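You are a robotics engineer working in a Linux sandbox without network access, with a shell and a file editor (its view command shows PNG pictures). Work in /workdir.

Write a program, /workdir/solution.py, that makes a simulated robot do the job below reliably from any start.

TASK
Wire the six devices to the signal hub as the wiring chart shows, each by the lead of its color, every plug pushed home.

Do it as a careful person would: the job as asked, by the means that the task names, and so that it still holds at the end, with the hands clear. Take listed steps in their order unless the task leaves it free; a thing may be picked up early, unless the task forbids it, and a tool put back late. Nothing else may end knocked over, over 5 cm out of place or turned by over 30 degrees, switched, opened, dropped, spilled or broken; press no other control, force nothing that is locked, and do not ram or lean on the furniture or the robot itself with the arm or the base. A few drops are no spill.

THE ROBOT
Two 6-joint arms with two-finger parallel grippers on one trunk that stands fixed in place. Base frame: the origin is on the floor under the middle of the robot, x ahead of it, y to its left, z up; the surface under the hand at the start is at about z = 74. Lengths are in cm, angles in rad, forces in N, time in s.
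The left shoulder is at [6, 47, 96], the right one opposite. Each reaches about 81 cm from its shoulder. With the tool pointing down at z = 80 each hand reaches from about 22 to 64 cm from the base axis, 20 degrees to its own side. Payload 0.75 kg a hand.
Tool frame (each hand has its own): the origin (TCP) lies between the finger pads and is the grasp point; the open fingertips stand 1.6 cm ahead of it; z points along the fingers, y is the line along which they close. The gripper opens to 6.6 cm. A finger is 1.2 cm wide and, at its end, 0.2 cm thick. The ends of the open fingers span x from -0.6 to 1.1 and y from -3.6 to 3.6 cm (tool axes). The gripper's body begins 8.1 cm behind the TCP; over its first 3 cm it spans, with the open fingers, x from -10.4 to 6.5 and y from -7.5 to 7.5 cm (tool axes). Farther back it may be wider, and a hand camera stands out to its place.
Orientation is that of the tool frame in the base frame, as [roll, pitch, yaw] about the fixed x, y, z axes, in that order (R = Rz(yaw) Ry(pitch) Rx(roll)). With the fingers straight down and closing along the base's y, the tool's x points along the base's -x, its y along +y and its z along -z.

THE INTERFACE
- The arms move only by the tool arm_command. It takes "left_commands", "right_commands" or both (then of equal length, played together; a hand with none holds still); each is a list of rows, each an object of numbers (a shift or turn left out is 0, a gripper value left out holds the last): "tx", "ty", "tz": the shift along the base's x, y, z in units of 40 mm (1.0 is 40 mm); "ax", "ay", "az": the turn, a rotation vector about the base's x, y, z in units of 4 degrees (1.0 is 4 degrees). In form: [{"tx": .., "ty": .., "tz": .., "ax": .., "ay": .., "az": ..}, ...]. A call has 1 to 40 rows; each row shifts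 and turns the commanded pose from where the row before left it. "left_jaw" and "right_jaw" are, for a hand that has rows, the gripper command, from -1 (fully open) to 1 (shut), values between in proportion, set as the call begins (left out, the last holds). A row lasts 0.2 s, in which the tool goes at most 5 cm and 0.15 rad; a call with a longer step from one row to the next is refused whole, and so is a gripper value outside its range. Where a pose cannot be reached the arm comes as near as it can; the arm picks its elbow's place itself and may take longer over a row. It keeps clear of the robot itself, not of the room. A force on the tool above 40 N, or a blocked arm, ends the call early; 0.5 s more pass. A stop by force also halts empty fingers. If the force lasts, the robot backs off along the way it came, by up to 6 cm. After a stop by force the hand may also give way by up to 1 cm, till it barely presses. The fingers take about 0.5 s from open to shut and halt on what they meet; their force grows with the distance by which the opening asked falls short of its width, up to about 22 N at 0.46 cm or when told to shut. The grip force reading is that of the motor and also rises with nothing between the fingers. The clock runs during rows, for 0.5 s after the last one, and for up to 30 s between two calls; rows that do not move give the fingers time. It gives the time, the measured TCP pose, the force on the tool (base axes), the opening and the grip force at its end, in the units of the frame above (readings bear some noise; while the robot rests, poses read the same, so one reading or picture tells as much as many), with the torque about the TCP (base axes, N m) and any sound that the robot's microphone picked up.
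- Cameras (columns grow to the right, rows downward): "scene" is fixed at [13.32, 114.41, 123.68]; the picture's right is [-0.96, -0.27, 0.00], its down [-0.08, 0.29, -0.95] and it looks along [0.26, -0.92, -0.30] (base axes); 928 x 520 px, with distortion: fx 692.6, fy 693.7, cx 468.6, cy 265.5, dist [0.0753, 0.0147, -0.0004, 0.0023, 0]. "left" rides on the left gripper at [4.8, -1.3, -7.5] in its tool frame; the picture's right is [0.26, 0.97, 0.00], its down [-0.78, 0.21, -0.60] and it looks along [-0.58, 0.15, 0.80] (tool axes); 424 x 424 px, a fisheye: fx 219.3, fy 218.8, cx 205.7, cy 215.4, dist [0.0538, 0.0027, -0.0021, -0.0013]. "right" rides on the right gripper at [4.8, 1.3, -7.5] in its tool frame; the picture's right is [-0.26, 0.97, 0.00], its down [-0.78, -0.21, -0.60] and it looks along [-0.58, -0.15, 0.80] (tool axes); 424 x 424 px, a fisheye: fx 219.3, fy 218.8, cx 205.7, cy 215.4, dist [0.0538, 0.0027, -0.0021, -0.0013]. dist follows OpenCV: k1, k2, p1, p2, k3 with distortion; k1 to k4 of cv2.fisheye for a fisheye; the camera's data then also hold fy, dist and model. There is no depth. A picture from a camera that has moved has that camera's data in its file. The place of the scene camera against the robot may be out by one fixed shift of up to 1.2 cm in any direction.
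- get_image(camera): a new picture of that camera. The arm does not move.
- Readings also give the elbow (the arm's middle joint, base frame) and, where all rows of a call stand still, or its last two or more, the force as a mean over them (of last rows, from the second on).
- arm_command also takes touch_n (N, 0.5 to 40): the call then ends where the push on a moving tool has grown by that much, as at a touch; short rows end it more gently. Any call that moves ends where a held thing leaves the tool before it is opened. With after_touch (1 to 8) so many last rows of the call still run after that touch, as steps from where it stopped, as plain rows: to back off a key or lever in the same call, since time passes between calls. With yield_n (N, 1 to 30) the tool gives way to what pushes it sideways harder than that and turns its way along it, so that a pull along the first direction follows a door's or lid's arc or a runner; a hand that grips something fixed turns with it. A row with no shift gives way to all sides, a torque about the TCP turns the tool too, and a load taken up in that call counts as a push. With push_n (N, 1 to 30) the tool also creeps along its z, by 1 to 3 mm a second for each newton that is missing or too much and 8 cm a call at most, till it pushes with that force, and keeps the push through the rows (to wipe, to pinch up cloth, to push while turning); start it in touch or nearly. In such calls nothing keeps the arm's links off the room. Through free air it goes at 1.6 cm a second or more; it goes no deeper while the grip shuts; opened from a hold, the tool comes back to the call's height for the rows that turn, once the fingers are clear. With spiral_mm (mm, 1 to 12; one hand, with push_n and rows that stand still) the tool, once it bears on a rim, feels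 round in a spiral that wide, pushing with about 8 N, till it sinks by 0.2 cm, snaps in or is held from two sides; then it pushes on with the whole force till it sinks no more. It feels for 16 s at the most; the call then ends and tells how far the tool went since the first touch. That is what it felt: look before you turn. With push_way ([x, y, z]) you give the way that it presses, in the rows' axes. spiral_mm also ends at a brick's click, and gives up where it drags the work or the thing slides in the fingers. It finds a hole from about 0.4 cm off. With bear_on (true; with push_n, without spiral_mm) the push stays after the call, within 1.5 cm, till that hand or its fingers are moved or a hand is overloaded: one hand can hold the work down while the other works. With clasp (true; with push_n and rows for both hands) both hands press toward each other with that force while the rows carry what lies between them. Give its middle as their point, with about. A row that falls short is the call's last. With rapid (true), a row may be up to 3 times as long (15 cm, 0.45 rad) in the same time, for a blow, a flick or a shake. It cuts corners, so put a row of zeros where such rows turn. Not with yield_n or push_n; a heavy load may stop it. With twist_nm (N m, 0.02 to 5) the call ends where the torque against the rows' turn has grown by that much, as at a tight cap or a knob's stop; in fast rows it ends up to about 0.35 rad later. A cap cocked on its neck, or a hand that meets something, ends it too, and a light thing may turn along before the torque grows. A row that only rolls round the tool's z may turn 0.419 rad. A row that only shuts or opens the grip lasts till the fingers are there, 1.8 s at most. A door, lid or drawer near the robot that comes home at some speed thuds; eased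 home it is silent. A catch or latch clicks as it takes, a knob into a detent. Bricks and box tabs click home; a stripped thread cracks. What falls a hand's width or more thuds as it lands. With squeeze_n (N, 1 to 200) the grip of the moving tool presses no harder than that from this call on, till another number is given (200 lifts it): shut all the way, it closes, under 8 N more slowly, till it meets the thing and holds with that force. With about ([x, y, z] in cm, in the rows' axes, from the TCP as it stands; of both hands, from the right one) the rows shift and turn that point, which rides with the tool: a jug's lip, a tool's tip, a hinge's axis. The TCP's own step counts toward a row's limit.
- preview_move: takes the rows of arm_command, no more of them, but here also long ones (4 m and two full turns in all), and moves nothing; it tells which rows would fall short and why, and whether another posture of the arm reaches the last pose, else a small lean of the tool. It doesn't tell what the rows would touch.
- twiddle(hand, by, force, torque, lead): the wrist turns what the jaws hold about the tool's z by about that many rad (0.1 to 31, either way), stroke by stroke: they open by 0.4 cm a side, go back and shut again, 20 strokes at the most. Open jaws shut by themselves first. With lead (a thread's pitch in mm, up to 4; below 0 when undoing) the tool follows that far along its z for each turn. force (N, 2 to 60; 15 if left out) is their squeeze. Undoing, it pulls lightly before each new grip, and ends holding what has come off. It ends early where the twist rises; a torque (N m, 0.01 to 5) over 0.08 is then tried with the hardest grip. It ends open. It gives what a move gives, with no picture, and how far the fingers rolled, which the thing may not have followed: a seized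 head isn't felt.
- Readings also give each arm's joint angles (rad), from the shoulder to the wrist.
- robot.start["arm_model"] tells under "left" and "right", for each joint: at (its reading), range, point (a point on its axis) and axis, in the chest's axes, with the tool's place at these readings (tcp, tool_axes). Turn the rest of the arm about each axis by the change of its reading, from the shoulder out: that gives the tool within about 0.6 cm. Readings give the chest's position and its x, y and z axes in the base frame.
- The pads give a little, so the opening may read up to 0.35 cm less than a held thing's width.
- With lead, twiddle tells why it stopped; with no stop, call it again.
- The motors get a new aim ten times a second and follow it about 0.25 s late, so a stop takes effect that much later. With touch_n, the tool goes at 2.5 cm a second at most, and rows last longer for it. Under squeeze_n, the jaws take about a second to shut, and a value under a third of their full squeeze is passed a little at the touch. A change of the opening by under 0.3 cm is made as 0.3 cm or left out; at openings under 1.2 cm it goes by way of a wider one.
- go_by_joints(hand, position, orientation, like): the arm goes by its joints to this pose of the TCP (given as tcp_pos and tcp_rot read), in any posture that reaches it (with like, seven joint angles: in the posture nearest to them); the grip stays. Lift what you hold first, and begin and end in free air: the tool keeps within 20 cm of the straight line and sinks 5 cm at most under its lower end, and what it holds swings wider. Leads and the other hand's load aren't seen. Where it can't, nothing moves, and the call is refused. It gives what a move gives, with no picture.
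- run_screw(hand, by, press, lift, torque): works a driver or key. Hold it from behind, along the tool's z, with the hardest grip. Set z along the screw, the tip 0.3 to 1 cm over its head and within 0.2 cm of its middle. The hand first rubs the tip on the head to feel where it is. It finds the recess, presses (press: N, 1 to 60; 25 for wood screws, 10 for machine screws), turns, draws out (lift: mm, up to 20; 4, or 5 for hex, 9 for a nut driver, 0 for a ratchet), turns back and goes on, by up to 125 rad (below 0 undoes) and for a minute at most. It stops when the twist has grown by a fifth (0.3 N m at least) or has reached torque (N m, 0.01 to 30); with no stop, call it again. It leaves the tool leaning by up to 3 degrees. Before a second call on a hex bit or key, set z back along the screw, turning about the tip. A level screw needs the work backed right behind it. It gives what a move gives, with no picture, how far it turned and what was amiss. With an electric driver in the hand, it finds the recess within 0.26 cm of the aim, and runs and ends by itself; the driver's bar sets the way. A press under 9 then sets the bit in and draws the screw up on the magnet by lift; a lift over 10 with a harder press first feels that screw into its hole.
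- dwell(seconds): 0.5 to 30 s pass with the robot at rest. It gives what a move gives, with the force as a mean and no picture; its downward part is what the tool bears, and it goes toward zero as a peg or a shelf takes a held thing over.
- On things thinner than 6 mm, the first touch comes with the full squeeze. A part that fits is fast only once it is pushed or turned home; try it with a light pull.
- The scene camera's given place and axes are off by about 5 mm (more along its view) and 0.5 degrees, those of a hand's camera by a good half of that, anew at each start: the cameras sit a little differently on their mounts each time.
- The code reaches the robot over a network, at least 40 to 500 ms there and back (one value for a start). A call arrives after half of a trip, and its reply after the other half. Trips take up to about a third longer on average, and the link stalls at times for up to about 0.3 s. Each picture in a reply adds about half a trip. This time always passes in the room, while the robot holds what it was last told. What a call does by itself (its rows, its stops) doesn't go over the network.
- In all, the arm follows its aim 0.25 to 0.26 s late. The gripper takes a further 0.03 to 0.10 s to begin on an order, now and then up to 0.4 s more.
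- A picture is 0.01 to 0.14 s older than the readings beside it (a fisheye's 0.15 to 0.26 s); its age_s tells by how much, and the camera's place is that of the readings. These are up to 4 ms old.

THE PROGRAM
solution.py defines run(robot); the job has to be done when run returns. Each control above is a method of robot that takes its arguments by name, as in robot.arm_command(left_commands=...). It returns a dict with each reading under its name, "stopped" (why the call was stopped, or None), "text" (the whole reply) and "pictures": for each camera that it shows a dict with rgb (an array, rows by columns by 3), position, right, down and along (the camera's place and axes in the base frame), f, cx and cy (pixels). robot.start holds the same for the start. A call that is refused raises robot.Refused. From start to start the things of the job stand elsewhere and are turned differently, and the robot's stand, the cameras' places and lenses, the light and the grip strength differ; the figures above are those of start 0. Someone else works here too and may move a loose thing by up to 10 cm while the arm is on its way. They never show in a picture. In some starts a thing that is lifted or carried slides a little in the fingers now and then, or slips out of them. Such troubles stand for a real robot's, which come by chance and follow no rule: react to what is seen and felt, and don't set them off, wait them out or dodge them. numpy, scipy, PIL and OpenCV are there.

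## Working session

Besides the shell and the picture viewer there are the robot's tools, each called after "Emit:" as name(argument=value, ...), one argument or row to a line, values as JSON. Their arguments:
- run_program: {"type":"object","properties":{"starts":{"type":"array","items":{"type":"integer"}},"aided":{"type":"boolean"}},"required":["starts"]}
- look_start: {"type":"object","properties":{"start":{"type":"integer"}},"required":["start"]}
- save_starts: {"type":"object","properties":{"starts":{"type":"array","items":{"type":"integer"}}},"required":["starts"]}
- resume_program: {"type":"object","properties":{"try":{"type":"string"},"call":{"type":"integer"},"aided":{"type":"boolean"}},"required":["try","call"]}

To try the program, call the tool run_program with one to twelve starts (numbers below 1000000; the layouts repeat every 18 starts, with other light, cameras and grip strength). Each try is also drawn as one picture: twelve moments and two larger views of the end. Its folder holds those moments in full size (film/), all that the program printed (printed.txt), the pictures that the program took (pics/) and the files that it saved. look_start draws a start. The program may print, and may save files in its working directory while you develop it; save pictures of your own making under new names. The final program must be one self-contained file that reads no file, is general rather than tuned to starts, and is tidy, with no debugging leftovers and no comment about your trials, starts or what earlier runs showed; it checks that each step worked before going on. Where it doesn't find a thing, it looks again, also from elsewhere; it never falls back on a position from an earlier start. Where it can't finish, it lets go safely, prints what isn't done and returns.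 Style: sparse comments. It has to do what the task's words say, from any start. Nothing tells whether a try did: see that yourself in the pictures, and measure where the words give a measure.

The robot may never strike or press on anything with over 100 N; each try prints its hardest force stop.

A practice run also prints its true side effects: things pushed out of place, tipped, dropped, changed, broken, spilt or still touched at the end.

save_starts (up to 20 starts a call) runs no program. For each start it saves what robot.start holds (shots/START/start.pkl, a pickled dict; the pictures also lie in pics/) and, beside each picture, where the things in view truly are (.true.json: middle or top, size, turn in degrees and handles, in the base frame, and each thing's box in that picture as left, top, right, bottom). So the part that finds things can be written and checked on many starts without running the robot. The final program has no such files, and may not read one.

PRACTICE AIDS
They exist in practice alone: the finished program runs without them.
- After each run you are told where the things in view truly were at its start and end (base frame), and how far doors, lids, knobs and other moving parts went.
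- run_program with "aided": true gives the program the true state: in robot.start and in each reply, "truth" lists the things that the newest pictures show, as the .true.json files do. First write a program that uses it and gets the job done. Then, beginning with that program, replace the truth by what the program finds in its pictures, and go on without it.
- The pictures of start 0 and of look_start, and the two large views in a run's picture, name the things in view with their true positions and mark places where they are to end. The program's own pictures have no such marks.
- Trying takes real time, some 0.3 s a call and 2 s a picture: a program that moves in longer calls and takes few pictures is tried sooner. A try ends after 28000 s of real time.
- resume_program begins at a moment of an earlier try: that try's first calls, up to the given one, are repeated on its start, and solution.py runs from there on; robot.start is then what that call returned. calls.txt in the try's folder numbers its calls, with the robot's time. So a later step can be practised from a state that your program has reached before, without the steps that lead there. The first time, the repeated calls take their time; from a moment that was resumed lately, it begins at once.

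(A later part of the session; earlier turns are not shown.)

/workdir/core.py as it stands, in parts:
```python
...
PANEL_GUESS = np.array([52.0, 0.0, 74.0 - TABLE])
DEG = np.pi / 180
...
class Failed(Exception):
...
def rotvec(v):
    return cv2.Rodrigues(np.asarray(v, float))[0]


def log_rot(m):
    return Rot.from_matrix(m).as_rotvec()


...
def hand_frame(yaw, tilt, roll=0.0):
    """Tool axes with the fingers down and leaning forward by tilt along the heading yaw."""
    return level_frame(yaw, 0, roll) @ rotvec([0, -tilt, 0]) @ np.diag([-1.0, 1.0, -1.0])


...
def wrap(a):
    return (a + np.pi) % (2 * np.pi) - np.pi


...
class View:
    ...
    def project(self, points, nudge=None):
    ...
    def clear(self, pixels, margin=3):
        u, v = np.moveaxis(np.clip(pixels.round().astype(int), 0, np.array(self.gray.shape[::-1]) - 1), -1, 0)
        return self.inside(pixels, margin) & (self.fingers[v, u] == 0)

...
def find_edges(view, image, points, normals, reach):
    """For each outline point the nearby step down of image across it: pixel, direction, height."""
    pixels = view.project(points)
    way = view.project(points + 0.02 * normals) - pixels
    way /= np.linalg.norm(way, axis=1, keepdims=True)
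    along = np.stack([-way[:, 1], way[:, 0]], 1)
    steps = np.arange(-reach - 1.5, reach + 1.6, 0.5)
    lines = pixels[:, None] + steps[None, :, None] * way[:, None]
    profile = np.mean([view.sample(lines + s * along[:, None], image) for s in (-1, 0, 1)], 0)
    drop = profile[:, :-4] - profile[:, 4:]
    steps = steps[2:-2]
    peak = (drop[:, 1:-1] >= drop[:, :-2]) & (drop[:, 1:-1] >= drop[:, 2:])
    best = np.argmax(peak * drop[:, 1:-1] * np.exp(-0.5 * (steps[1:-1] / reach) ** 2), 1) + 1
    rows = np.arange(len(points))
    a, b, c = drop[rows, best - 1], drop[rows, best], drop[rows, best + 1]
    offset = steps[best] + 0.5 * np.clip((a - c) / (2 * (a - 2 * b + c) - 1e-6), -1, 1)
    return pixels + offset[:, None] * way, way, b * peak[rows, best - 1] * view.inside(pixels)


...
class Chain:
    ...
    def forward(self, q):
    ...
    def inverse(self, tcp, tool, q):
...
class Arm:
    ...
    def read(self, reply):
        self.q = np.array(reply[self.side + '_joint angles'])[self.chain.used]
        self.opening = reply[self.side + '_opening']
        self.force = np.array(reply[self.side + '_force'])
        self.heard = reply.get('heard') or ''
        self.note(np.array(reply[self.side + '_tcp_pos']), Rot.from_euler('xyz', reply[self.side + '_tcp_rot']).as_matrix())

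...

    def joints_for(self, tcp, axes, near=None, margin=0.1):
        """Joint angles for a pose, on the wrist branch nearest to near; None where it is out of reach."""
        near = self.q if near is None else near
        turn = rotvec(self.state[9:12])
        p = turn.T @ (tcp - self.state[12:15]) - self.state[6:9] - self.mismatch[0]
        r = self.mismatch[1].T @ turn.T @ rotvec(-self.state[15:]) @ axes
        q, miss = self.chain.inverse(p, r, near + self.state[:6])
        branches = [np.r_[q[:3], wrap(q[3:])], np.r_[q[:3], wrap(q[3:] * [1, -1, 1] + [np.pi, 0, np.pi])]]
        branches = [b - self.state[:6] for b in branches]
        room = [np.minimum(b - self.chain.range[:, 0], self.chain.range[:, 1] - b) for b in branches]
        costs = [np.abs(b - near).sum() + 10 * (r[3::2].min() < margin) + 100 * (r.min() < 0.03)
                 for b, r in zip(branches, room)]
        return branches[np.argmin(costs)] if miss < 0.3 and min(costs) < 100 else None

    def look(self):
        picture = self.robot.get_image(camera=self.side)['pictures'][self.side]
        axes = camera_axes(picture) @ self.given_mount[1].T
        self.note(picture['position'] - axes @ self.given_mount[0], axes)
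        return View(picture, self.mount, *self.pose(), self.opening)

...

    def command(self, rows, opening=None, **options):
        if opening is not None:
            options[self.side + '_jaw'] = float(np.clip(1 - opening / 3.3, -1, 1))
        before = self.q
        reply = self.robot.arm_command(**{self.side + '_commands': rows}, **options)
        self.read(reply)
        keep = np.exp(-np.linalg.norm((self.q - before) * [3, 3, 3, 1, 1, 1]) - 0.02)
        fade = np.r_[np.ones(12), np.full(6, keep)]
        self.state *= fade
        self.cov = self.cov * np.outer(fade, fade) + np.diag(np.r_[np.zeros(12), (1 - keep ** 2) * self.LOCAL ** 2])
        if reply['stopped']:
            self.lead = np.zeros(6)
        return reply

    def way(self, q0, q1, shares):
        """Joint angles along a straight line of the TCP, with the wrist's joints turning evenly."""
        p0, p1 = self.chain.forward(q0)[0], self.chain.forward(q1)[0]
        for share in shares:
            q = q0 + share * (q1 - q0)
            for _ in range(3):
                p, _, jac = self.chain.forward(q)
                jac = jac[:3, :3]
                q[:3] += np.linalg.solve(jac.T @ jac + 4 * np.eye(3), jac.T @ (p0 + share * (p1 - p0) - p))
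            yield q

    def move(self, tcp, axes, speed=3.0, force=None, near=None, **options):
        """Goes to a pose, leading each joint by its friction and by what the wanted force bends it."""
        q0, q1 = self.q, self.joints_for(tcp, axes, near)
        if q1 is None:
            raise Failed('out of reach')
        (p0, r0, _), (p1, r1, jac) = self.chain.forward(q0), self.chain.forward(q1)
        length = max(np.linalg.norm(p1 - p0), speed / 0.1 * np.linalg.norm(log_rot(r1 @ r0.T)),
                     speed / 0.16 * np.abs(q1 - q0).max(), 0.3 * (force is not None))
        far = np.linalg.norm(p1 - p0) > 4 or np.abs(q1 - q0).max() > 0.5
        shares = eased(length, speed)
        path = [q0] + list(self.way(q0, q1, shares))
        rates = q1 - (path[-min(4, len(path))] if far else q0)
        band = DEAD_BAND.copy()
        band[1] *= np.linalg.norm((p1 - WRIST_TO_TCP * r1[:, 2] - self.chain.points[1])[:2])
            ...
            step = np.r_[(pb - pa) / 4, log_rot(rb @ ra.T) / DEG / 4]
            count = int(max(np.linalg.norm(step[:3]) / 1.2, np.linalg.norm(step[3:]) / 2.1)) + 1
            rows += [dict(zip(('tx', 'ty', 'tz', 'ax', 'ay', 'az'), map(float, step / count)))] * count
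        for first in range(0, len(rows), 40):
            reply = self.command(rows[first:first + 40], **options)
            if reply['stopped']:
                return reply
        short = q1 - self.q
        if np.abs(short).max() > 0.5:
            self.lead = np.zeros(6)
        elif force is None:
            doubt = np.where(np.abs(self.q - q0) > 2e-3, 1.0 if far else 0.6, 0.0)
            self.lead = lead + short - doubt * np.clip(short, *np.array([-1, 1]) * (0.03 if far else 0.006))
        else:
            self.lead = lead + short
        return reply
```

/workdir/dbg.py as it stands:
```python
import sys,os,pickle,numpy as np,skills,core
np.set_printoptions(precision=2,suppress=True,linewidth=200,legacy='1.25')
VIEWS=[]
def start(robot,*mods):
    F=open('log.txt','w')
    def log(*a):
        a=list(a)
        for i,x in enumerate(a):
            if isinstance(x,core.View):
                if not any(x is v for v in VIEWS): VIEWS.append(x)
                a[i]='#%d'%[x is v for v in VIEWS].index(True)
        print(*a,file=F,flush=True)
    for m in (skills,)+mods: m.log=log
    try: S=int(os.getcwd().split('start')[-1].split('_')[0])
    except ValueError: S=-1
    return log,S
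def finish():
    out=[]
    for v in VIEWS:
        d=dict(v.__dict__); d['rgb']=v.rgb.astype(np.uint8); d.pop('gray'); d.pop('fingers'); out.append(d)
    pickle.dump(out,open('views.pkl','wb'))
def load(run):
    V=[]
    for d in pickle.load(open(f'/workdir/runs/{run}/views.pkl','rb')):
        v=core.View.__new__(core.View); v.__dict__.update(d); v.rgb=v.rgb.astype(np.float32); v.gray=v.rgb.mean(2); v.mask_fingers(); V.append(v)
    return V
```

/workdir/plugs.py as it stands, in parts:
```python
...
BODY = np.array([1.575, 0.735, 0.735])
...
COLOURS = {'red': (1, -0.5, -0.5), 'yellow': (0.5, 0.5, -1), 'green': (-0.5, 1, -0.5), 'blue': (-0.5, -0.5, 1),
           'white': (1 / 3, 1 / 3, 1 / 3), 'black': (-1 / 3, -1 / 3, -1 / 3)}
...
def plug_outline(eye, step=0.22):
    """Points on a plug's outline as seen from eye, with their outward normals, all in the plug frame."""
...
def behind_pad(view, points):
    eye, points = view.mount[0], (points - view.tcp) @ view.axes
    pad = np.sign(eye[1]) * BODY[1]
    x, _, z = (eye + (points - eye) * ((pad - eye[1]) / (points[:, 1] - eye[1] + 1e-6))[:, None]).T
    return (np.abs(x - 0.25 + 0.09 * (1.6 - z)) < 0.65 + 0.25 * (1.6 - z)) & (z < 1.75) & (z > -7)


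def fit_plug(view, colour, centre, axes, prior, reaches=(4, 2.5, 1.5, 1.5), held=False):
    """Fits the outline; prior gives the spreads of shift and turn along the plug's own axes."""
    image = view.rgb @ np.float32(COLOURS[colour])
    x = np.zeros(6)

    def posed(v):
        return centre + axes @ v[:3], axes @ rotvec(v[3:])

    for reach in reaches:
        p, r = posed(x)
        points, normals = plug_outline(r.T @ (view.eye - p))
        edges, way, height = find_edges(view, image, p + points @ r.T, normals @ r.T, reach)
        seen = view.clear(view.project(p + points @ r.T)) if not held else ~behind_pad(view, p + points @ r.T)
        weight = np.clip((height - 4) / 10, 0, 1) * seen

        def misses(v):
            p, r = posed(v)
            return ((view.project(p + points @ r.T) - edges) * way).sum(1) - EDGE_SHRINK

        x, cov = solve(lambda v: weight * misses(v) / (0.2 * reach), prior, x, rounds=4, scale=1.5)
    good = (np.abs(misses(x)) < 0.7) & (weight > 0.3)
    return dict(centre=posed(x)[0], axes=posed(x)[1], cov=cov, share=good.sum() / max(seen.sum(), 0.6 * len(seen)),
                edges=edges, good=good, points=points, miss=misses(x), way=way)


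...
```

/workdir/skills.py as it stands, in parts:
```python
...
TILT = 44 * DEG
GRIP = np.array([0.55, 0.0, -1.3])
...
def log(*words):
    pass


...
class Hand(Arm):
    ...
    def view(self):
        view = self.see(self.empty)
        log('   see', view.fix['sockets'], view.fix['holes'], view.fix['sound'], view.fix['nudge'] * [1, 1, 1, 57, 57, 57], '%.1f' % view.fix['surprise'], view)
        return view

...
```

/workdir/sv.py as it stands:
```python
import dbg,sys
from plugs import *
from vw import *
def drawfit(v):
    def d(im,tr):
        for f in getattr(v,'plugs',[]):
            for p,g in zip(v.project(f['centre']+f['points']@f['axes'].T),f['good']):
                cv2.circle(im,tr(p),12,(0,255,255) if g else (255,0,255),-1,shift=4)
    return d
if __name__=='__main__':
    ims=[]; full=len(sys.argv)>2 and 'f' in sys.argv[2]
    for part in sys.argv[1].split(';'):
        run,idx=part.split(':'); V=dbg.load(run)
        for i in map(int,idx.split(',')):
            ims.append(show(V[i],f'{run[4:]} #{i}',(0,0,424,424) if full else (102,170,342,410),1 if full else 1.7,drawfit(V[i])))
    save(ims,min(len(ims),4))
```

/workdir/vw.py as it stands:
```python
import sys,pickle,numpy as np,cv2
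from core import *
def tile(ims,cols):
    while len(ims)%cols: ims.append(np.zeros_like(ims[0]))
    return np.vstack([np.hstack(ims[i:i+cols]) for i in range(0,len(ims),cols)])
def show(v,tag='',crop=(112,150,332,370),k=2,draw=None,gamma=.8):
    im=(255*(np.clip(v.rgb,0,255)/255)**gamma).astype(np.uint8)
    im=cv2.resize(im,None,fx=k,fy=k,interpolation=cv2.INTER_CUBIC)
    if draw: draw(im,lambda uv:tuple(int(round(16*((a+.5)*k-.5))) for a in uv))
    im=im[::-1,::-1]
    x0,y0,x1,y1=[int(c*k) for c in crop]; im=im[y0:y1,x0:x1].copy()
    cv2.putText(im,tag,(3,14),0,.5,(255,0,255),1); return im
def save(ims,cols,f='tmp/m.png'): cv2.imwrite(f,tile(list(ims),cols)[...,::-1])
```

```bash
cd /workdir; grep -A32 "==== right green" runs/012_start0/log.txt | cut -c1-170; grep -B1 -A28 "==== right black" runs/012_start3/log.txt | cut -c1-170; tail -5 runs/012_start3/log.txt;  grep -B9 spiral runs/012_start0/log.txt | cut -c1-150
```

```text
==== right green [ -4.99 -35.68  -3.78] 11 44
   go right [ -5.53 -35.73   3.56] miss 7.18 [ 0.31  0.02 -0.11] [1. 0. 2.]  
   go right [ -5.53 -35.73   3.56] miss 5.84 [ 0.28  0.   -0.14] [ 2. -0.  3.]  
FAILED the hand did not arrive
   go right [ -9.96 -33.06   9.7 ] miss 4.21 [0.18 0.39 0.01] [ 1. -2. -5.]  
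   go right [ -9.96 -33.06   9.7 ] miss 4.43 [0.17 0.36 0.03] [1. 2. 3.]  
   go right [-17. -20.  17.] miss 3.94 [-0.08  1.09  0.81] [-4. -6. -1.]  
   go right [-17. -20.  17.] miss 3.54 [-0.1   1.06  0.84] [ 0. -0.  3.]  
Traceback (most recent call last):
  File "solution.py", line 5, in run
    try: job.Job(robot).work()
         ~~~~~~~~~~~~~~~~~~~^^
  File "/workdir/job.py", line 160, in work
    self.survey()
    ~~~~~~~~~~~^^
  File "/workdir/job.py", line 43, in survey
    hand.rest()
    ~~~~~~~~~^^
  File "/workdir/skills.py", line 125, in rest
    self.travel(*pose, opening=6.6)
    ~~~~~~~~~~~^^^^^^^^^^^^^^^^^^^^
  File "/workdir/skills.py", line 103, in travel
    self.go(tcp, axes, speed=4, near=near, **options)
    ~~~~~~~^^^^^^^^^^^^^^^^^^^^^^^^^^^^^^^^^^^^^^^^^^
  File "/workdir/skills.py", line 90, in go
    raise Failed('the hand did not arrive')
core.Failed: the hand did not arrive

   options red>4:3.5 red>2:1.9 yel>3:3.0 yel>0:2.3 gre>11:5.2 blu>10:1.2 blu>8:7.7 whi>6:2.3 whi>9:5.1 bla>5:0.4 bla>1:3.7
==== right black [ -8.38 -14.33  -3.71] 5 44
   go right [ -8.93 -14.3    3.59] miss 0.36 [ 1.71 -0.66 -0.98] [-3. -7.  2.]  
   see [5, 6, 7, 9, 11] 34 True [-0.06 -0.01 -0.03  0.21  0.17  0.27] 1.0 #4
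   spot [ -8.36 -14.34  -3.75] [-0.76  0.33  0.  ] -3 [1.0, 1.0]
   go right [ -8.91 -14.31   0.06] miss 0.18 [ 1.65 -0.66 -0.88] [-4. -6.  4.]  
   see [5, 9] 23 True [ 0.04 -0.01  0.01 -0.09  0.18 -0.07] 0.9 #5
   spot [ -8.28 -14.38  -3.76] [-4.02  0.11  0.  ] -4 [0.96, 0.85]
   go right [ -8.83 -14.34  -2.44] miss 0.16 [ 1.55 -0.66 -0.76] [-4. -5.  5.]  
   shut 1.38 [-0.03  0.08  0.11] 0.7 0.7
   go right [ -8.86 -14.26   5.  ] miss 0.56 [ 1.81 -0.69 -1.07] [ 4.  4. -5.]  
   see [4, 5, 6, 7, 8, 10, 11] 33 True [ 0.05  0.02  0.03 -0.02  0.34  0.09] 1.1 #6
   hold 0.87 [ 0.6  -0.09 -1.7 ] [-0.09 16.74 -1.23]
   go left [-17.  36.  17.] miss 0.37 [-0.11  0.99  0.57] [ 6. -4.  1.]  
   go right [-7.72  1.77  5.  ] miss 1.19 [ 1.68 -0.96 -1.01] [-3. -8.  4.]  
   go right [-7.72  1.77  1.46] miss 0.14 [ 1.65 -0.96 -0.95] [-4. -8.  4.]  
   see [2, 3, 7, 8, 9] 33 True [ 0.03 -0.05  0.1  -0.14  0.12 -0.12] 1.1 #7
   hold 0.93 [ 0.63 -0.14 -1.69] [-0.27 16.62 -2.91]
   tip [-3.96 -0.18  0.13]
   go right [-5.25  1.79  1.44] miss 0.26 [ 1.62 -0.9  -0.99] [-6. -9.  3.]  
   see [2, 3, 7, 8, 9] 30 True [-0.06 -0.   -0.04 -0.05  0.14  0.02] 1.3 #8
   hold 0.97 [ 0.69 -0.15 -1.71] [-0.31 16.74 -3.56]
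   tip [-1.63  0.1  -0.13]
   go right [-4.21  1.78  1.43] miss 0.17 [ 1.59 -0.88 -0.99] [-5. -9.  5.]  
   see [2, 3, 7, 8] 27 True [ 0.02 -0.03 -0.01  0.    0.1   0.  ] 1.0 #9
   hold 0.93 [ 0.69 -0.15 -1.7 ] [-0.39 16.71 -3.81]
   tip [-0.46  0.06 -0.07]
   push 0 [-0.06 -0.04  0.07] [-5. -8.  5.]  
   push 4 [ 0.52 -0.16 -0.05] [-10. -10.   5.]  
   push 6 [ 0.52  0.04 -0.14] [-12. -13.   6.]  
    ~~~~~~~^^^^^^^^^^^^^^^^^^^^^^^^^^^^^^^^^^^^^^^^^^
  File "/workdir/skills.py", line 90, in go
    raise Failed('the hand did not arrive')
core.Failed: the hand did not arrive

   see [0, 3, 4] 25 True [ 0.01 -0.02  0.   -0.04  0.15 -0.01] 0.7 #8
   hold 0.92 [ 0.5   0.03 -1.37] [ 0.24 -2.82 -0.19]
   tip [-1.63 -0.04 -0.15]
   go left [-3.57 16.48  1.39] miss 0.20 [ 2.12 -0.57 -1.34] [-7.  6.  2.]  
   see [0, 3, 4] 25 True [ 0.02 -0.06  0.01  0.02  0.18  0.01] 1.3 #9
   hold 0.97 [ 0.48  0.03 -1.36] [ 0.23 -2.89  0.26]
   tip [-0.38  0.09 -0.07]
   push 0 [-0.17 -0.09 -0.06] [-6.  6.  2.]  
   push 4 [ 0.03 -0.04 -0.07] [-19.  13.  10.]  
   spiral [ 0.91  0.03 -0.04] [-1.  1.  1.] stopped in row 3 (left hand): it sank and bears again, or is held from two sides; the commanded pose is no
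--
   see [1, 6, 7] 28 True [-0.   -0.04  0.01  0.02  0.14  0.03] 0.8 #17
   hold 0.94 [ 0.46  0.02 -1.34] [ 0.04 -0.28  0.31]
   tip [-1.61  0.   -0.14]
   go left [-3.51  5.08  1.34] miss 0.48 [-0.81  0.83  1.6 ] [-7.  9.  2.]  
   see [1, 6, 7] 27 True [ 0.01 -0.01  0.02  0.02  0.11 -0.  ] 0.5 #18
   hold 0.94 [ 0.43  0.01 -1.33] [ 0.05 -0.11  0.4 ]
   tip [-0.54  0.08 -0.38]
   push 0 [-0.1   0.05 -0.04] [-7. 10.  3.]  
   push 4 [-0.01 -0.04 -0.04] [-18.  16.   7.]  
   spiral [ 0.76 -0.05 -0.06] [-1.  3.  1.] stopped in row 3 (left hand): it sank and bears again, or is held from two sides; the commanded pose is no
```

```bash
cd /workdir; grep -A40 "==== right black" runs/012_start3/log.txt | tail -12| cut -c1-170;  grep -A36 "==== right black" runs/012_start7/log.txt | tail -16| cut -c1-170; grep -B12 "^Trace" runs/012_start14/log.txt | cut -c1-150; head -30 runs/012_start0/calls.txt | cut -c1-150;  rm -f tmp/m.png; python3 sv.py "012_start3:6,7,9,10;012_start7:6,9,10;012_start0:9"
```

```text
   push 11 [ 0.53  0.03 -0.14] [-17. -13.   6.]  
   push 16 [ 0.55  0.02 -0.13] [-21. -16.   5.]  
   push 21 [ 0.56  0.02 -0.11] [-16.  -7.  -6.]  
   push 26 [ 0.55  0.03 -0.09] [-20.  -8.  -6.]  
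   go right [-4.26  1.98  5.48] miss 0.20 [ 1.66 -0.89 -1.08] [ 5.  8. -6.]  
   see [2, 3, 4, 5, 6, 7, 8] 25 True [ 0.06 -0.03  0.01 -0.01  0.3   0.03] 1.3 #10
   seat [-1.64  0.02 -0.02] [-3.64  0.38 -0.86] 0.02
FAILED the plug is not home
   go right [-5.15  1.78  9.3 ] miss 0.32 [ 1.72 -0.91 -1.16] [ 6.  9. -4.]  
   go left [-17.  20.  17.] miss 0.71 [-0.19  1.13  0.93] [-5.  7. -1.]  
   go right [-17. -20.  17.] miss 17.90 [ 1.19 -0.03 -0.56] [ 5.  6. -4.]  
   go right [-17. -20.  17.] miss 17.81 [ 1.19 -0.01 -0.56] [ 5.  6. -3.]  
   tip [-1.42 -0.21 -0.16]
   go right [-4.17  1.8   1.59] miss 0.37 [ 1.59 -0.84 -0.93] [ 5. 10. -7.]  
   see [2, 3, 7, 8] 23 True [-0.   -0.02  0.01  0.01  0.15  0.04] 0.9 #9
   hold 0.90 [ 0.51 -0.17 -1.84] [-0.46 18.96 -4.3 ]
   tip [-0.5  -0.03 -0.19]
   push 0 [ 0.14  0.01 -0.11] [ 0.  2. -5.]  
   push 4 [ 0.7  -0.22  0.11] [-8. -9.  5.]  
   push 6 [0.73 0.01 0.08] [-10.  -8.   2.]  
   push 11 [0.73 0.01 0.07] [-11.  -8.   1.]  
   push 16 [0.76 0.02 0.13] [-12.  -6.  -6.]  
   push 21 [0.73 0.08 0.15] [-7.  5. -7.]  
   push 26 [0.78 0.08 0.32] [-9.  5. -7.]  
   go right [-3.84  1.93  6.14] miss 0.23 [ 1.63 -0.83 -1.  ] [ 6. 10. -5.]  
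   see [2, 3, 4, 5, 6, 7, 8] 21 True [ 0.07  0.01 -0.    0.03  0.35  0.02] 1.4 #10
   seat [-2.14 -0.03  0.02] [ 6.05 -0.51  0.16] 0.11
FAILED the plug is not home
   see [5, 9, 10] 27 True [-0.03 -0.    0.02  0.02  0.01  0.07] 0.7 #29
   hold 0.94 [ 0.39 -0.02 -1.27] [ 0.29 -0.23  0.02]
   tip [-0.61  0.04 -0.06]
   push 0 [-0.01 -0.02  0.09] [-7. -8.  3.]  
   push 4 [0.28 0.01 0.06] [-14. -11.   6.]  
   push 6 [0.51 0.03 0.05] [-19. -14.  10.]  
   push 11 [ 0.94 -0.01  0.04] [-18. -12.   4.]  snap
   go right [-2.91 -4.83  5.58] miss 0.64 [ 2.17 -0.69 -1.56] [ 6.  7. -6.]  
   see [3, 5, 6, 8, 9, 10] 26 True [ 0.09  0.06  0.06 -0.    0.13 -0.06] 1.4 #30
   seat [-1.61  0.03  0.05] [ 1.35  1.36 -0.28] 1.00
   go right [-17. -20.  17.] miss 17.68 [ 1.61 -0.03 -0.98] [ 5.  6. -5.]  
   go right [-17. -20.  17.] miss 17.51 [ 1.62 -0.01 -0.99] [ 5.  8. -4.]  
Traceback (most recent call last):
1 3.2 s arm_command
2 3.6 s get_image
3 6.9 s arm_command
4 10.3 s arm_command
5 10.7 s get_image
6 13.9 s arm_command
7 14.3 s get_image
8 16.0 s get_image
9 21.5 s arm_command
10 21.9 s get_image
11 24.3 s arm_command
12 24.8 s get_image
13 26.8 s arm_command
14 28.5 s arm_command
15 30.8 s arm_command
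16 31.2 s get_image
17 34.4 s arm_command
18 36.1 s arm_command
19 36.5 s get_image
20 38.5 s arm_command
21 38.9 s get_image
22 40.6 s arm_command
23 41.0 s get_image
24 42.5 s arm_command
25 44.0 s arm_command
26 52.3 s arm_command
27 53.6 s arm_command
28 55.1 s arm_command
29 57.1 s arm_command
30 57.5 s get_image
```

View /workdir/tmp/m.png

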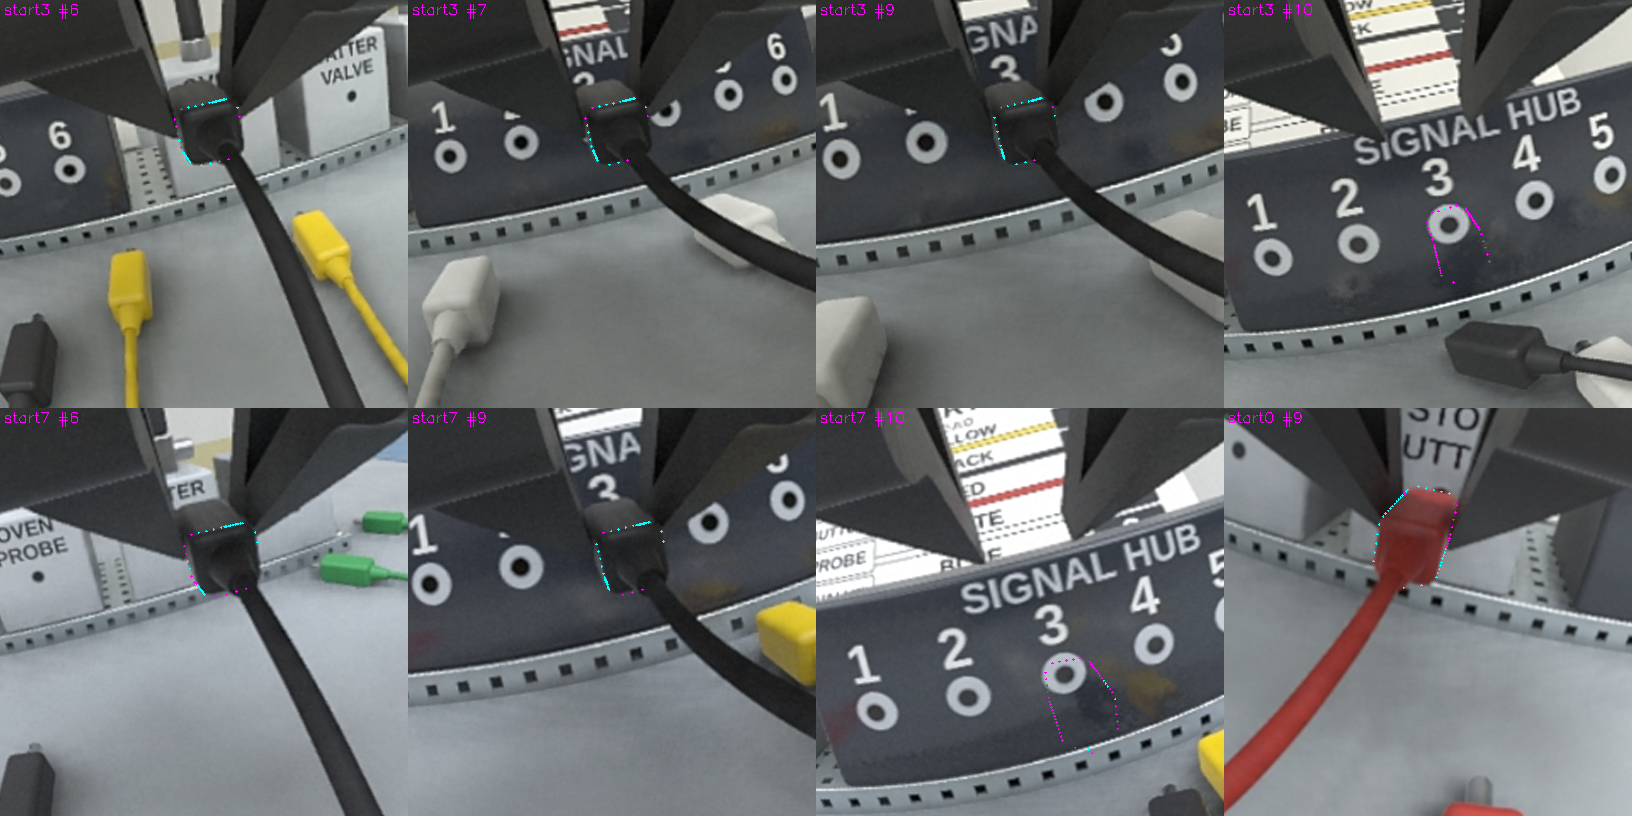

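```bash
cd /workdir; cat > t3.py <<'E'
import dbg
from skills import *
from vw import *
ims=[]
for run,idx in (('012_start3',(6,9)),('012_start7',(6,9)),('012_start14',(6,9))):
    V=dbg.load(run)
    for i in idx:
        v=V[i]; T=hand_frame(0,TILT).T; c=v.tcp+v.axes@T@GRIP; r=v.axes@T
        pts,_=plug_outline(r.T@(v.eye-c)); uv=v.project(c+pts@r.T); m=np.array([423,423])-uv.mean(0)
        v.rgb=np.clip(v.rgb*2.2,0,255)
        def d(im,tr):
            for p in uv: cv2.circle(im,tr(p),16,(0,255,255),-1,shift=4)
        ims.append(show(v,f'{run} {i}',(int(m[0])-45,int(m[1])-45,int(m[0])+45,int(m[1])+45),5,d,1))
save(ims,3)
E
rm -f tmp/m.png; python3 t3.py
```

```text
(no output)
```

View /workdir/tmp/m.png

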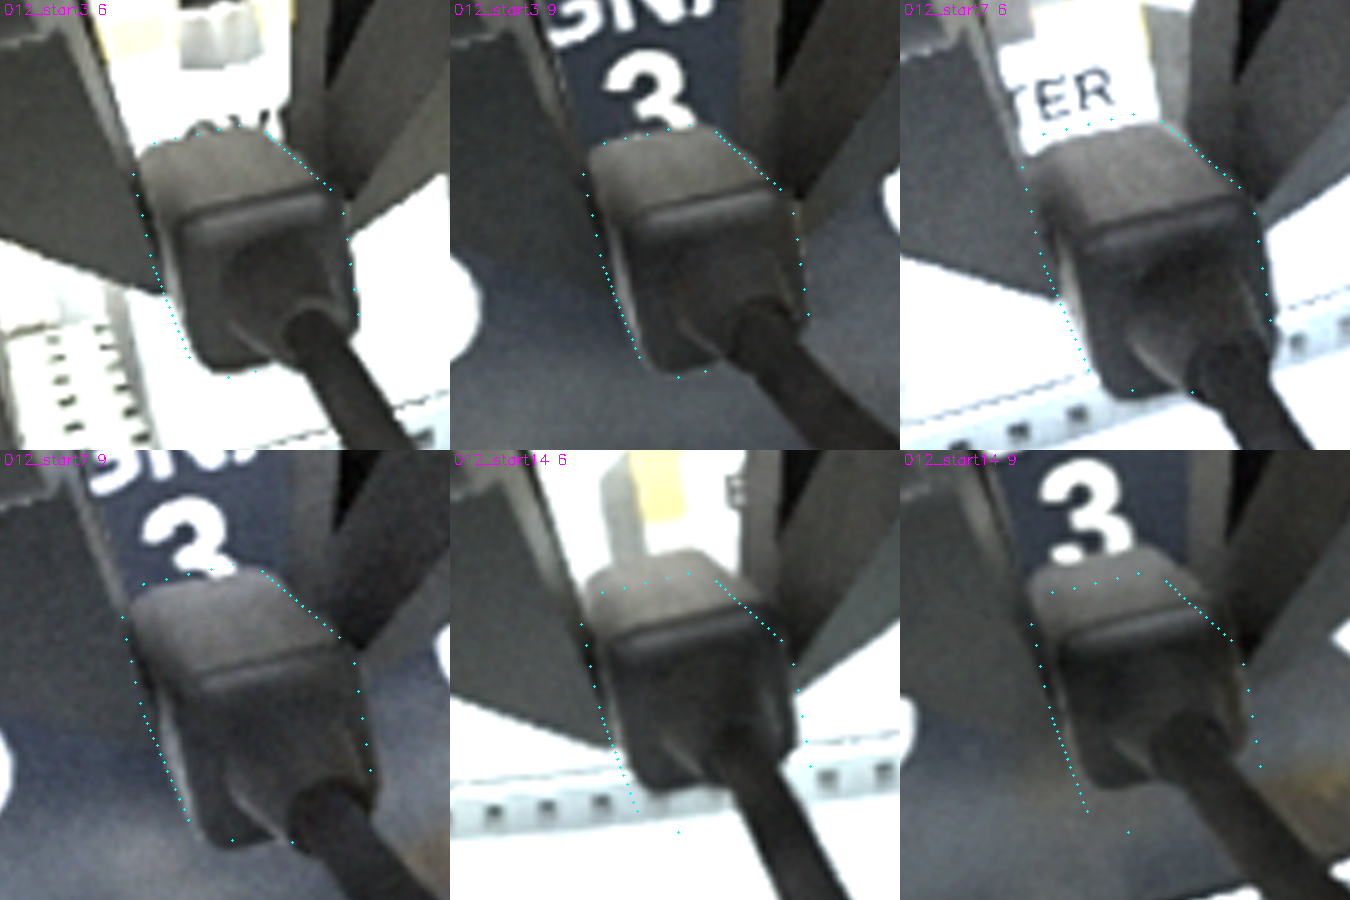

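```bash
cd /workdir; python3 - <<'E'
s=open('core.py').read()
s=s.replace('''    drop = profile[:, :-4] - profile[:, 4:]
''','''    drop = profile[:, :-4] - profile[:, 4:]
    if drop.ndim == 3:
        drop = np.linalg.norm(drop, axis=2)
''')
s=s.replace('the nearby step down of image across it: pixel','the nearby step down (in colour, any step) across it: pixel')
a=s.index("    def joints_for(self"); b=s.index("    def look(self")
s=s[:a]+'''    def joints_for(self, tcp, axes, bend):
        """Joint angles for a pose with the wrist bent to the given side; None where it is out of reach."""
        turn = rotvec(self.state[9:12])
        p = turn.T @ (tcp - self.state[12:15]) - self.state[6:9] - self.mismatch[0]
        r = self.mismatch[1].T @ turn.T @ rotvec(-self.state[15:]) @ axes
        q, miss = self.chain.inverse(p, r, self.q + self.state[:6])
        if (q[4] - self.state[4]) * bend < 0:
            q[3:] = q[3:] * [1, -1, 1] + [np.pi, 0, np.pi]
        q = np.r_[q[:3], wrap(q[3:])] - self.state[:6]
        return q if miss < 0.3 else None

    def ease(self, poses, bend):
        """How far these poses keep from the joints' limits and from a straight wrist."""
        joints = [self.joints_for(*pose, bend) for pose in poses]
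        if any(q is None for q in joints):
            return -1
        room = np.minimum(joints - self.chain.range[:, 0], self.chain.range[:, 1] - joints)
        swing = np.ptp([q[3::2] for q in joints], axis=0).max()
        return min(room[:, 3::2].min(), 4 * room.min(), min(q[4] * bend for q in joints) + 0.05, 2 - swing)

    def bend_for(self, poses, enough):
        bend = np.sign(self.q[4]) or 1
        return max((bend, -bend), key=lambda b: min(self.ease(poses, b), enough))

'''+s[b:]
a=s.index("    def command(self"); b=s.index("    def way(self")
s=s[:a]+'''    def moved(self, reply):
        before = self.q
        self.read(reply)
        keep = np.exp(-np.linalg.norm((self.q - before) * [3, 3, 3, 1, 1, 1]) - 0.02)
        fade = np.r_[np.ones(12), np.full(6, keep)]
        self.state *= fade
        self.cov = self.cov * np.outer(fade, fade) + np.diag(np.r_[np.zeros(12), (1 - keep ** 2) * self.LOCAL ** 2])
        if reply['stopped']:
            self.lead = np.zeros(6)
        return reply

    def command(self, rows, opening=None, **options):
        if opening is not None:
            options[self.side + '_jaw'] = float(np.clip(1 - opening / 3.3, -1, 1))
        return self.moved(self.robot.arm_command(**{self.side + '_commands': rows}, **options))

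    def go_by_joints(self, q):
        tcp, axes, _ = self.chain.forward(q)
        like = np.zeros(7)
        like[self.chain.used] = q
        self.lead = np.zeros(6)
        try:
            return self.moved(self.robot.go_by_joints(
                hand=self.side, position=(tcp + self.mismatch[0] + PANEL_GUESS).tolist(), like=like.tolist(),
                orientation=Rot.from_matrix(self.mismatch[1] @ axes).as_euler('xyz').tolist()))
        except self.robot.Refused as refusal:
            raise Failed(str(refusal)) from None

'''+s[b:]
a=s.index("    def move(self"); b=s.index("        (p0, r0, _), (p1, r1, jac)")
s=s[:a]+'''    def move(self, tcp, axes, bend=None, **options):
        """Goes to a pose; where the wrist has to pass through straight, that piece goes by the joints."""
        bend = bend or self.bend_for([(tcp, axes)], 0.04)
        q0, q1 = self.q, self.joints_for(tcp, axes, bend)
        if q1 is None:
            raise Failed('out of reach')
        if q0[4] * bend < 0.08 and np.abs(q1 - q0).max() > 0.4:
            shares = np.clip((np.array([-0.22, 0.22]) * bend - q0[4]) / (q1[4] - q0[4]), 0, 1)
            before, after = self.way(q0, q1, shares)
            reply = self.follow(before, **options) if shares[0] > 0.05 else None
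            if not (reply and reply['stopped']):
                reply = self.go_by_joints(after)
            if reply['stopped']:
                return reply
        return self.follow(q1, **options)

    def follow(self, q1, speed=3.0, force=None, **options):
        """Goes to joint angles, leading each joint by its friction and by what the wanted force bends it."""
        q0 = self.q
'''+s[b:]
s=s.replace("""        if np.abs(short).max() > 0.5:
""","""        if np.linalg.norm((jac @ short) * [1, 1, 1, 15, 15, 15]) > 2.8 or np.abs(short).max() > 0.4:
""")
open('core.py','w').write(s)

s=open('plugs.py').read()
s=s.replace("""    image = view.rgb @ np.float32(COLOURS[colour])
    x = np.zeros(6)
""","""    image = 40 * np.log(view.rgb + 10) if held and colour == 'black' else view.rgb @ np.float32(COLOURS[colour])
    x = np.zeros(6)
""")
s=s.replace("""        seen = view.clear(view.project(p + points @ r.T)) if not held else ~behind_pad(view, p + points @ r.T)
""","""        if held:
            glossy = (normals @ r.T @ view.axes)[:, 1] * np.sign(view.mount[0][1]) > 0.7
            seen = ~behind_pad(view, p + points @ r.T) & ~(glossy & (points[:, 0] > -BODY[0]))
        else:
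            seen = view.clear(view.project(p + points @ r.T))
""")
s=s.replace("max(seen.sum(), 0.6 * len(seen))","max(seen.sum(), (0.3 if held else 0.6) * len(seen))")
open('plugs.py','w').write(s)
E
cat > t4.py <<'E'
import dbg,skills
from skills import *
from vw import *
from sv import drawfit
ims=[]
for run,idx,col in (('012_start3',(6,7,9),'black'),('012_start7',(6,7,9),'black'),('012_start14',(6,7,9),'black'),('012_start0',(6,9,18),'red'),('011_start0',(6,15),'blue'),('012_start14',(27,29),'green')):
    V=dbg.load(run)
    for i in idx:
        v=V[i]; T=hand_frame(0,TILT).T; c=v.tcp+v.axes@T@GRIP; r=v.axes@T
        fits=[fit_plug(v,col,c+r@[a,0,b],r@rotvec([0,p,0]),[0.2,0.05,0.2,0.005,0.06,0.01],held=True) for a,b,p in[(0,0,0),(0,.3,0),(0,-.3,0),(0,0,.12),(0,0,-.12),(.5,0,0),(-.5,0,0)]]
        print(run[4:],i,col,' | '.join('%.2f/%d %.2f %.2f %.2f %.0f'%(f['share'],f['good'].sum(),*(r.T@(f['centre']-c)),log_rot(r.T@f['axes'])[1]/DEG) for f in fits))
        f=max(fits,key=lambda f:f['share']); v.plugs=[f]; m=np.array([423,423])-v.project(f['centre'])
        if col=='black': v.rgb=np.clip(v.rgb*2.2,0,255)
        ims.append(show(v,f'{run} {i}',(int(m[0])-45,int(m[1])-35,int(m[0])+45,int(m[1])+55),4,drawfit(v),1))
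save(ims,4)
E
rm -f tmp/m.png; python3 t4.py
```

```text
start3 6 black 0.62/15 -0.02 -0.02 0.08 -2 | 0.62/15 -0.05 -0.01 0.15 -6 | 0.38/9 -0.02 -0.02 -0.23 4 | 0.75/18 -0.14 0.01 0.09 0 | 0.83/20 -0.08 -0.02 0.05 0 | 0.62/15 0.22 -0.07 0.02 -3 | 0.88/21 -0.20 0.02 0.10 1
start3 7 black 0.88/21 -0.02 -0.03 0.04 0 | 0.92/22 -0.03 -0.02 0.05 0 | 0.83/20 0.10 -0.06 -0.00 -1 | 0.88/21 -0.05 -0.02 0.05 0 | 0.88/21 0.02 -0.04 0.03 -0 | 0.88/21 0.12 -0.06 -0.01 -1 | 0.92/22 -0.12 -0.00 0.08 1
start3 9 black 0.79/19 -0.10 0.02 0.09 -0 | 0.83/19 -0.17 0.07 0.17 -2 | 0.83/20 -0.06 -0.00 0.06 0 | 0.83/20 -0.10 0.00 0.07 1 | 0.79/19 -0.08 0.05 0.14 -2 | 0.88/21 0.01 -0.02 0.04 -0 | 0.83/20 -0.18 0.02 0.10 1
start7 6 black 0.83/20 -0.18 -0.04 -0.01 1 | 0.71/17 -0.16 0.01 0.10 -4 | 0.67/16 -0.05 -0.09 -0.10 -2 | 0.88/21 -0.20 -0.03 -0.00 1 | 0.74/17 -0.10 -0.00 0.08 -4 | 0.61/14 0.32 -0.04 0.01 -3 | 0.88/21 -0.26 -0.01 0.02 1
start7 7 black 0.83/20 -0.13 -0.05 -0.01 -0 | 0.35/8 -0.14 -0.02 0.38 -2 | 0.83/20 -0.11 -0.05 -0.02 -0 | 0.83/20 -0.15 -0.04 0.00 0 | 0.75/18 -0.11 -0.05 -0.02 -0 | 0.83/20 -0.03 -0.07 -0.05 -1 | 0.83/20 -0.23 -0.02 0.03 1
start7 9 black 0.91/21 -0.20 0.01 0.07 -2 | 0.65/15 -0.19 0.01 0.07 -1 | 0.79/19 -0.17 -0.02 0.04 -1 | 0.91/21 -0.22 0.02 0.08 -1 | 0.87/20 -0.18 0.01 0.07 -2 | 0.88/21 -0.05 -0.03 0.03 -2 | 0.91/21 -0.29 0.04 0.11 -1
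start14 6 black 0.62/15 0.09 0.00 0.17 -5 | 0.67/16 0.00 0.03 0.33 2 | 0.57/13 0.15 0.01 -0.27 8 | 0.87/20 -0.51 -0.00 0.06 14 | 0.58/14 0.14 -0.01 0.15 -5 | 0.67/16 0.33 -0.04 0.22 -0 | 0.36/9 -0.62 -0.03 0.03 4
start14 7 black 0.42/10 0.15 0.03 0.06 4 | 0.75/18 0.14 -0.02 0.32 0 | 0.50/12 0.16 0.02 -0.36 3 | 0.87/20 -0.04 -0.02 -0.01 15 | 0.40/10 0.05 -0.03 0.14 -9 | 0.79/19 0.57 -0.09 0.24 1 | 0.29/7 -0.58 -0.01 0.09 -0
start14 9 black 0.38/9 0.13 0.03 0.18 -4 | 0.79/19 0.18 -0.04 0.29 1 | 0.43/10 0.16 0.02 -0.32 4 | 0.54/13 -0.04 -0.02 -0.07 12 | 0.50/12 0.14 -0.04 0.15 -6 | 0.71/17 0.33 -0.09 0.23 0 | 0.40/10 -0.58 -0.02 0.05 -1
start0 6 red 1.00/25 -0.14 0.01 -0.05 -2 | 0.12/3 -0.06 0.01 0.30 0 | 1.00/25 -0.12 0.01 -0.05 -2 | 1.00/25 -0.16 0.00 -0.04 -2 | 1.00/25 -0.12 0.01 -0.06 -2 | 1.00/25 -0.08 0.02 -0.07 -2 | 1.00/25 -0.21 -0.01 -0.02 -1
start0 9 red 1.00/25 -0.24 -0.01 0.00 -2 | 0.12/3 -0.07 0.02 0.30 0 | 1.00/25 -0.22 -0.01 -0.00 -2 | 1.00/24 -0.25 -0.02 0.01 -2 | 1.00/25 -0.21 -0.01 -0.01 -2 | 0.92/23 -0.01 0.03 -0.06 -2 | 1.00/24 -0.31 -0.03 0.03 -1
start0 18 red 1.00/25 -0.00 0.04 -0.07 -1 | 0.12/3 -0.08 0.02 0.31 1 | 1.00/25 0.01 0.05 -0.07 -1 | 1.00/25 -0.02 0.04 -0.06 -1 | 1.00/25 0.01 0.05 -0.07 -1 | 1.00/25 0.07 0.06 -0.09 -1 | 1.00/25 -0.09 0.02 -0.04 -0
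start0 6 blue 1.00/24 0.07 -0.01 0.11 -4 | 1.00/24 0.04 -0.01 0.12 -4 | 1.00/24 0.10 0.00 0.09 -4 | 1.00/24 0.03 -0.02 0.12 -4 | 1.00/24 0.11 0.00 0.09 -4 | 1.00/24 0.16 0.01 0.08 -4 | 1.00/24 -0.02 -0.03 0.13 -3
start0 15 blue 0.88/22 -0.25 -0.04 0.12 0 | 0.88/22 -0.28 -0.05 0.13 0 | 0.20/5 -0.10 0.03 -0.19 1 | 0.88/22 -0.27 -0.05 0.13 0 | 0.88/22 -0.23 -0.04 0.12 0 | 0.88/22 -0.03 0.01 0.07 -0 | 0.88/22 -0.47 -0.09 0.19 1
start14 27 green 1.00/24 -0.04 -0.04 0.00 -0 | 1.00/24 -0.05 -0.03 0.00 -0 | 1.00/24 -0.02 -0.04 -0.01 -1 | 1.00/24 -0.06 -0.03 0.01 -0 | 1.00/24 -0.01 -0.04 -0.01 -1 | 1.00/24 0.04 -0.06 -0.03 -1 | 1.00/24 -0.12 -0.02 0.03 -0
start14 29 green 1.00/24 -0.01 -0.05 -0.01 -1 | 1.00/24 -0.03 -0.05 -0.01 -1 | 1.00/24 -0.00 -0.06 -0.02 -1 | 1.00/24 -0.03 -0.05 -0.01 -1 | 1.00/24 0.01 -0.06 -0.02 -1 | 1.00/24 0.05 -0.07 -0.03 -1 | 1.00/24 -0.10 -0.03 0.02 -0
```

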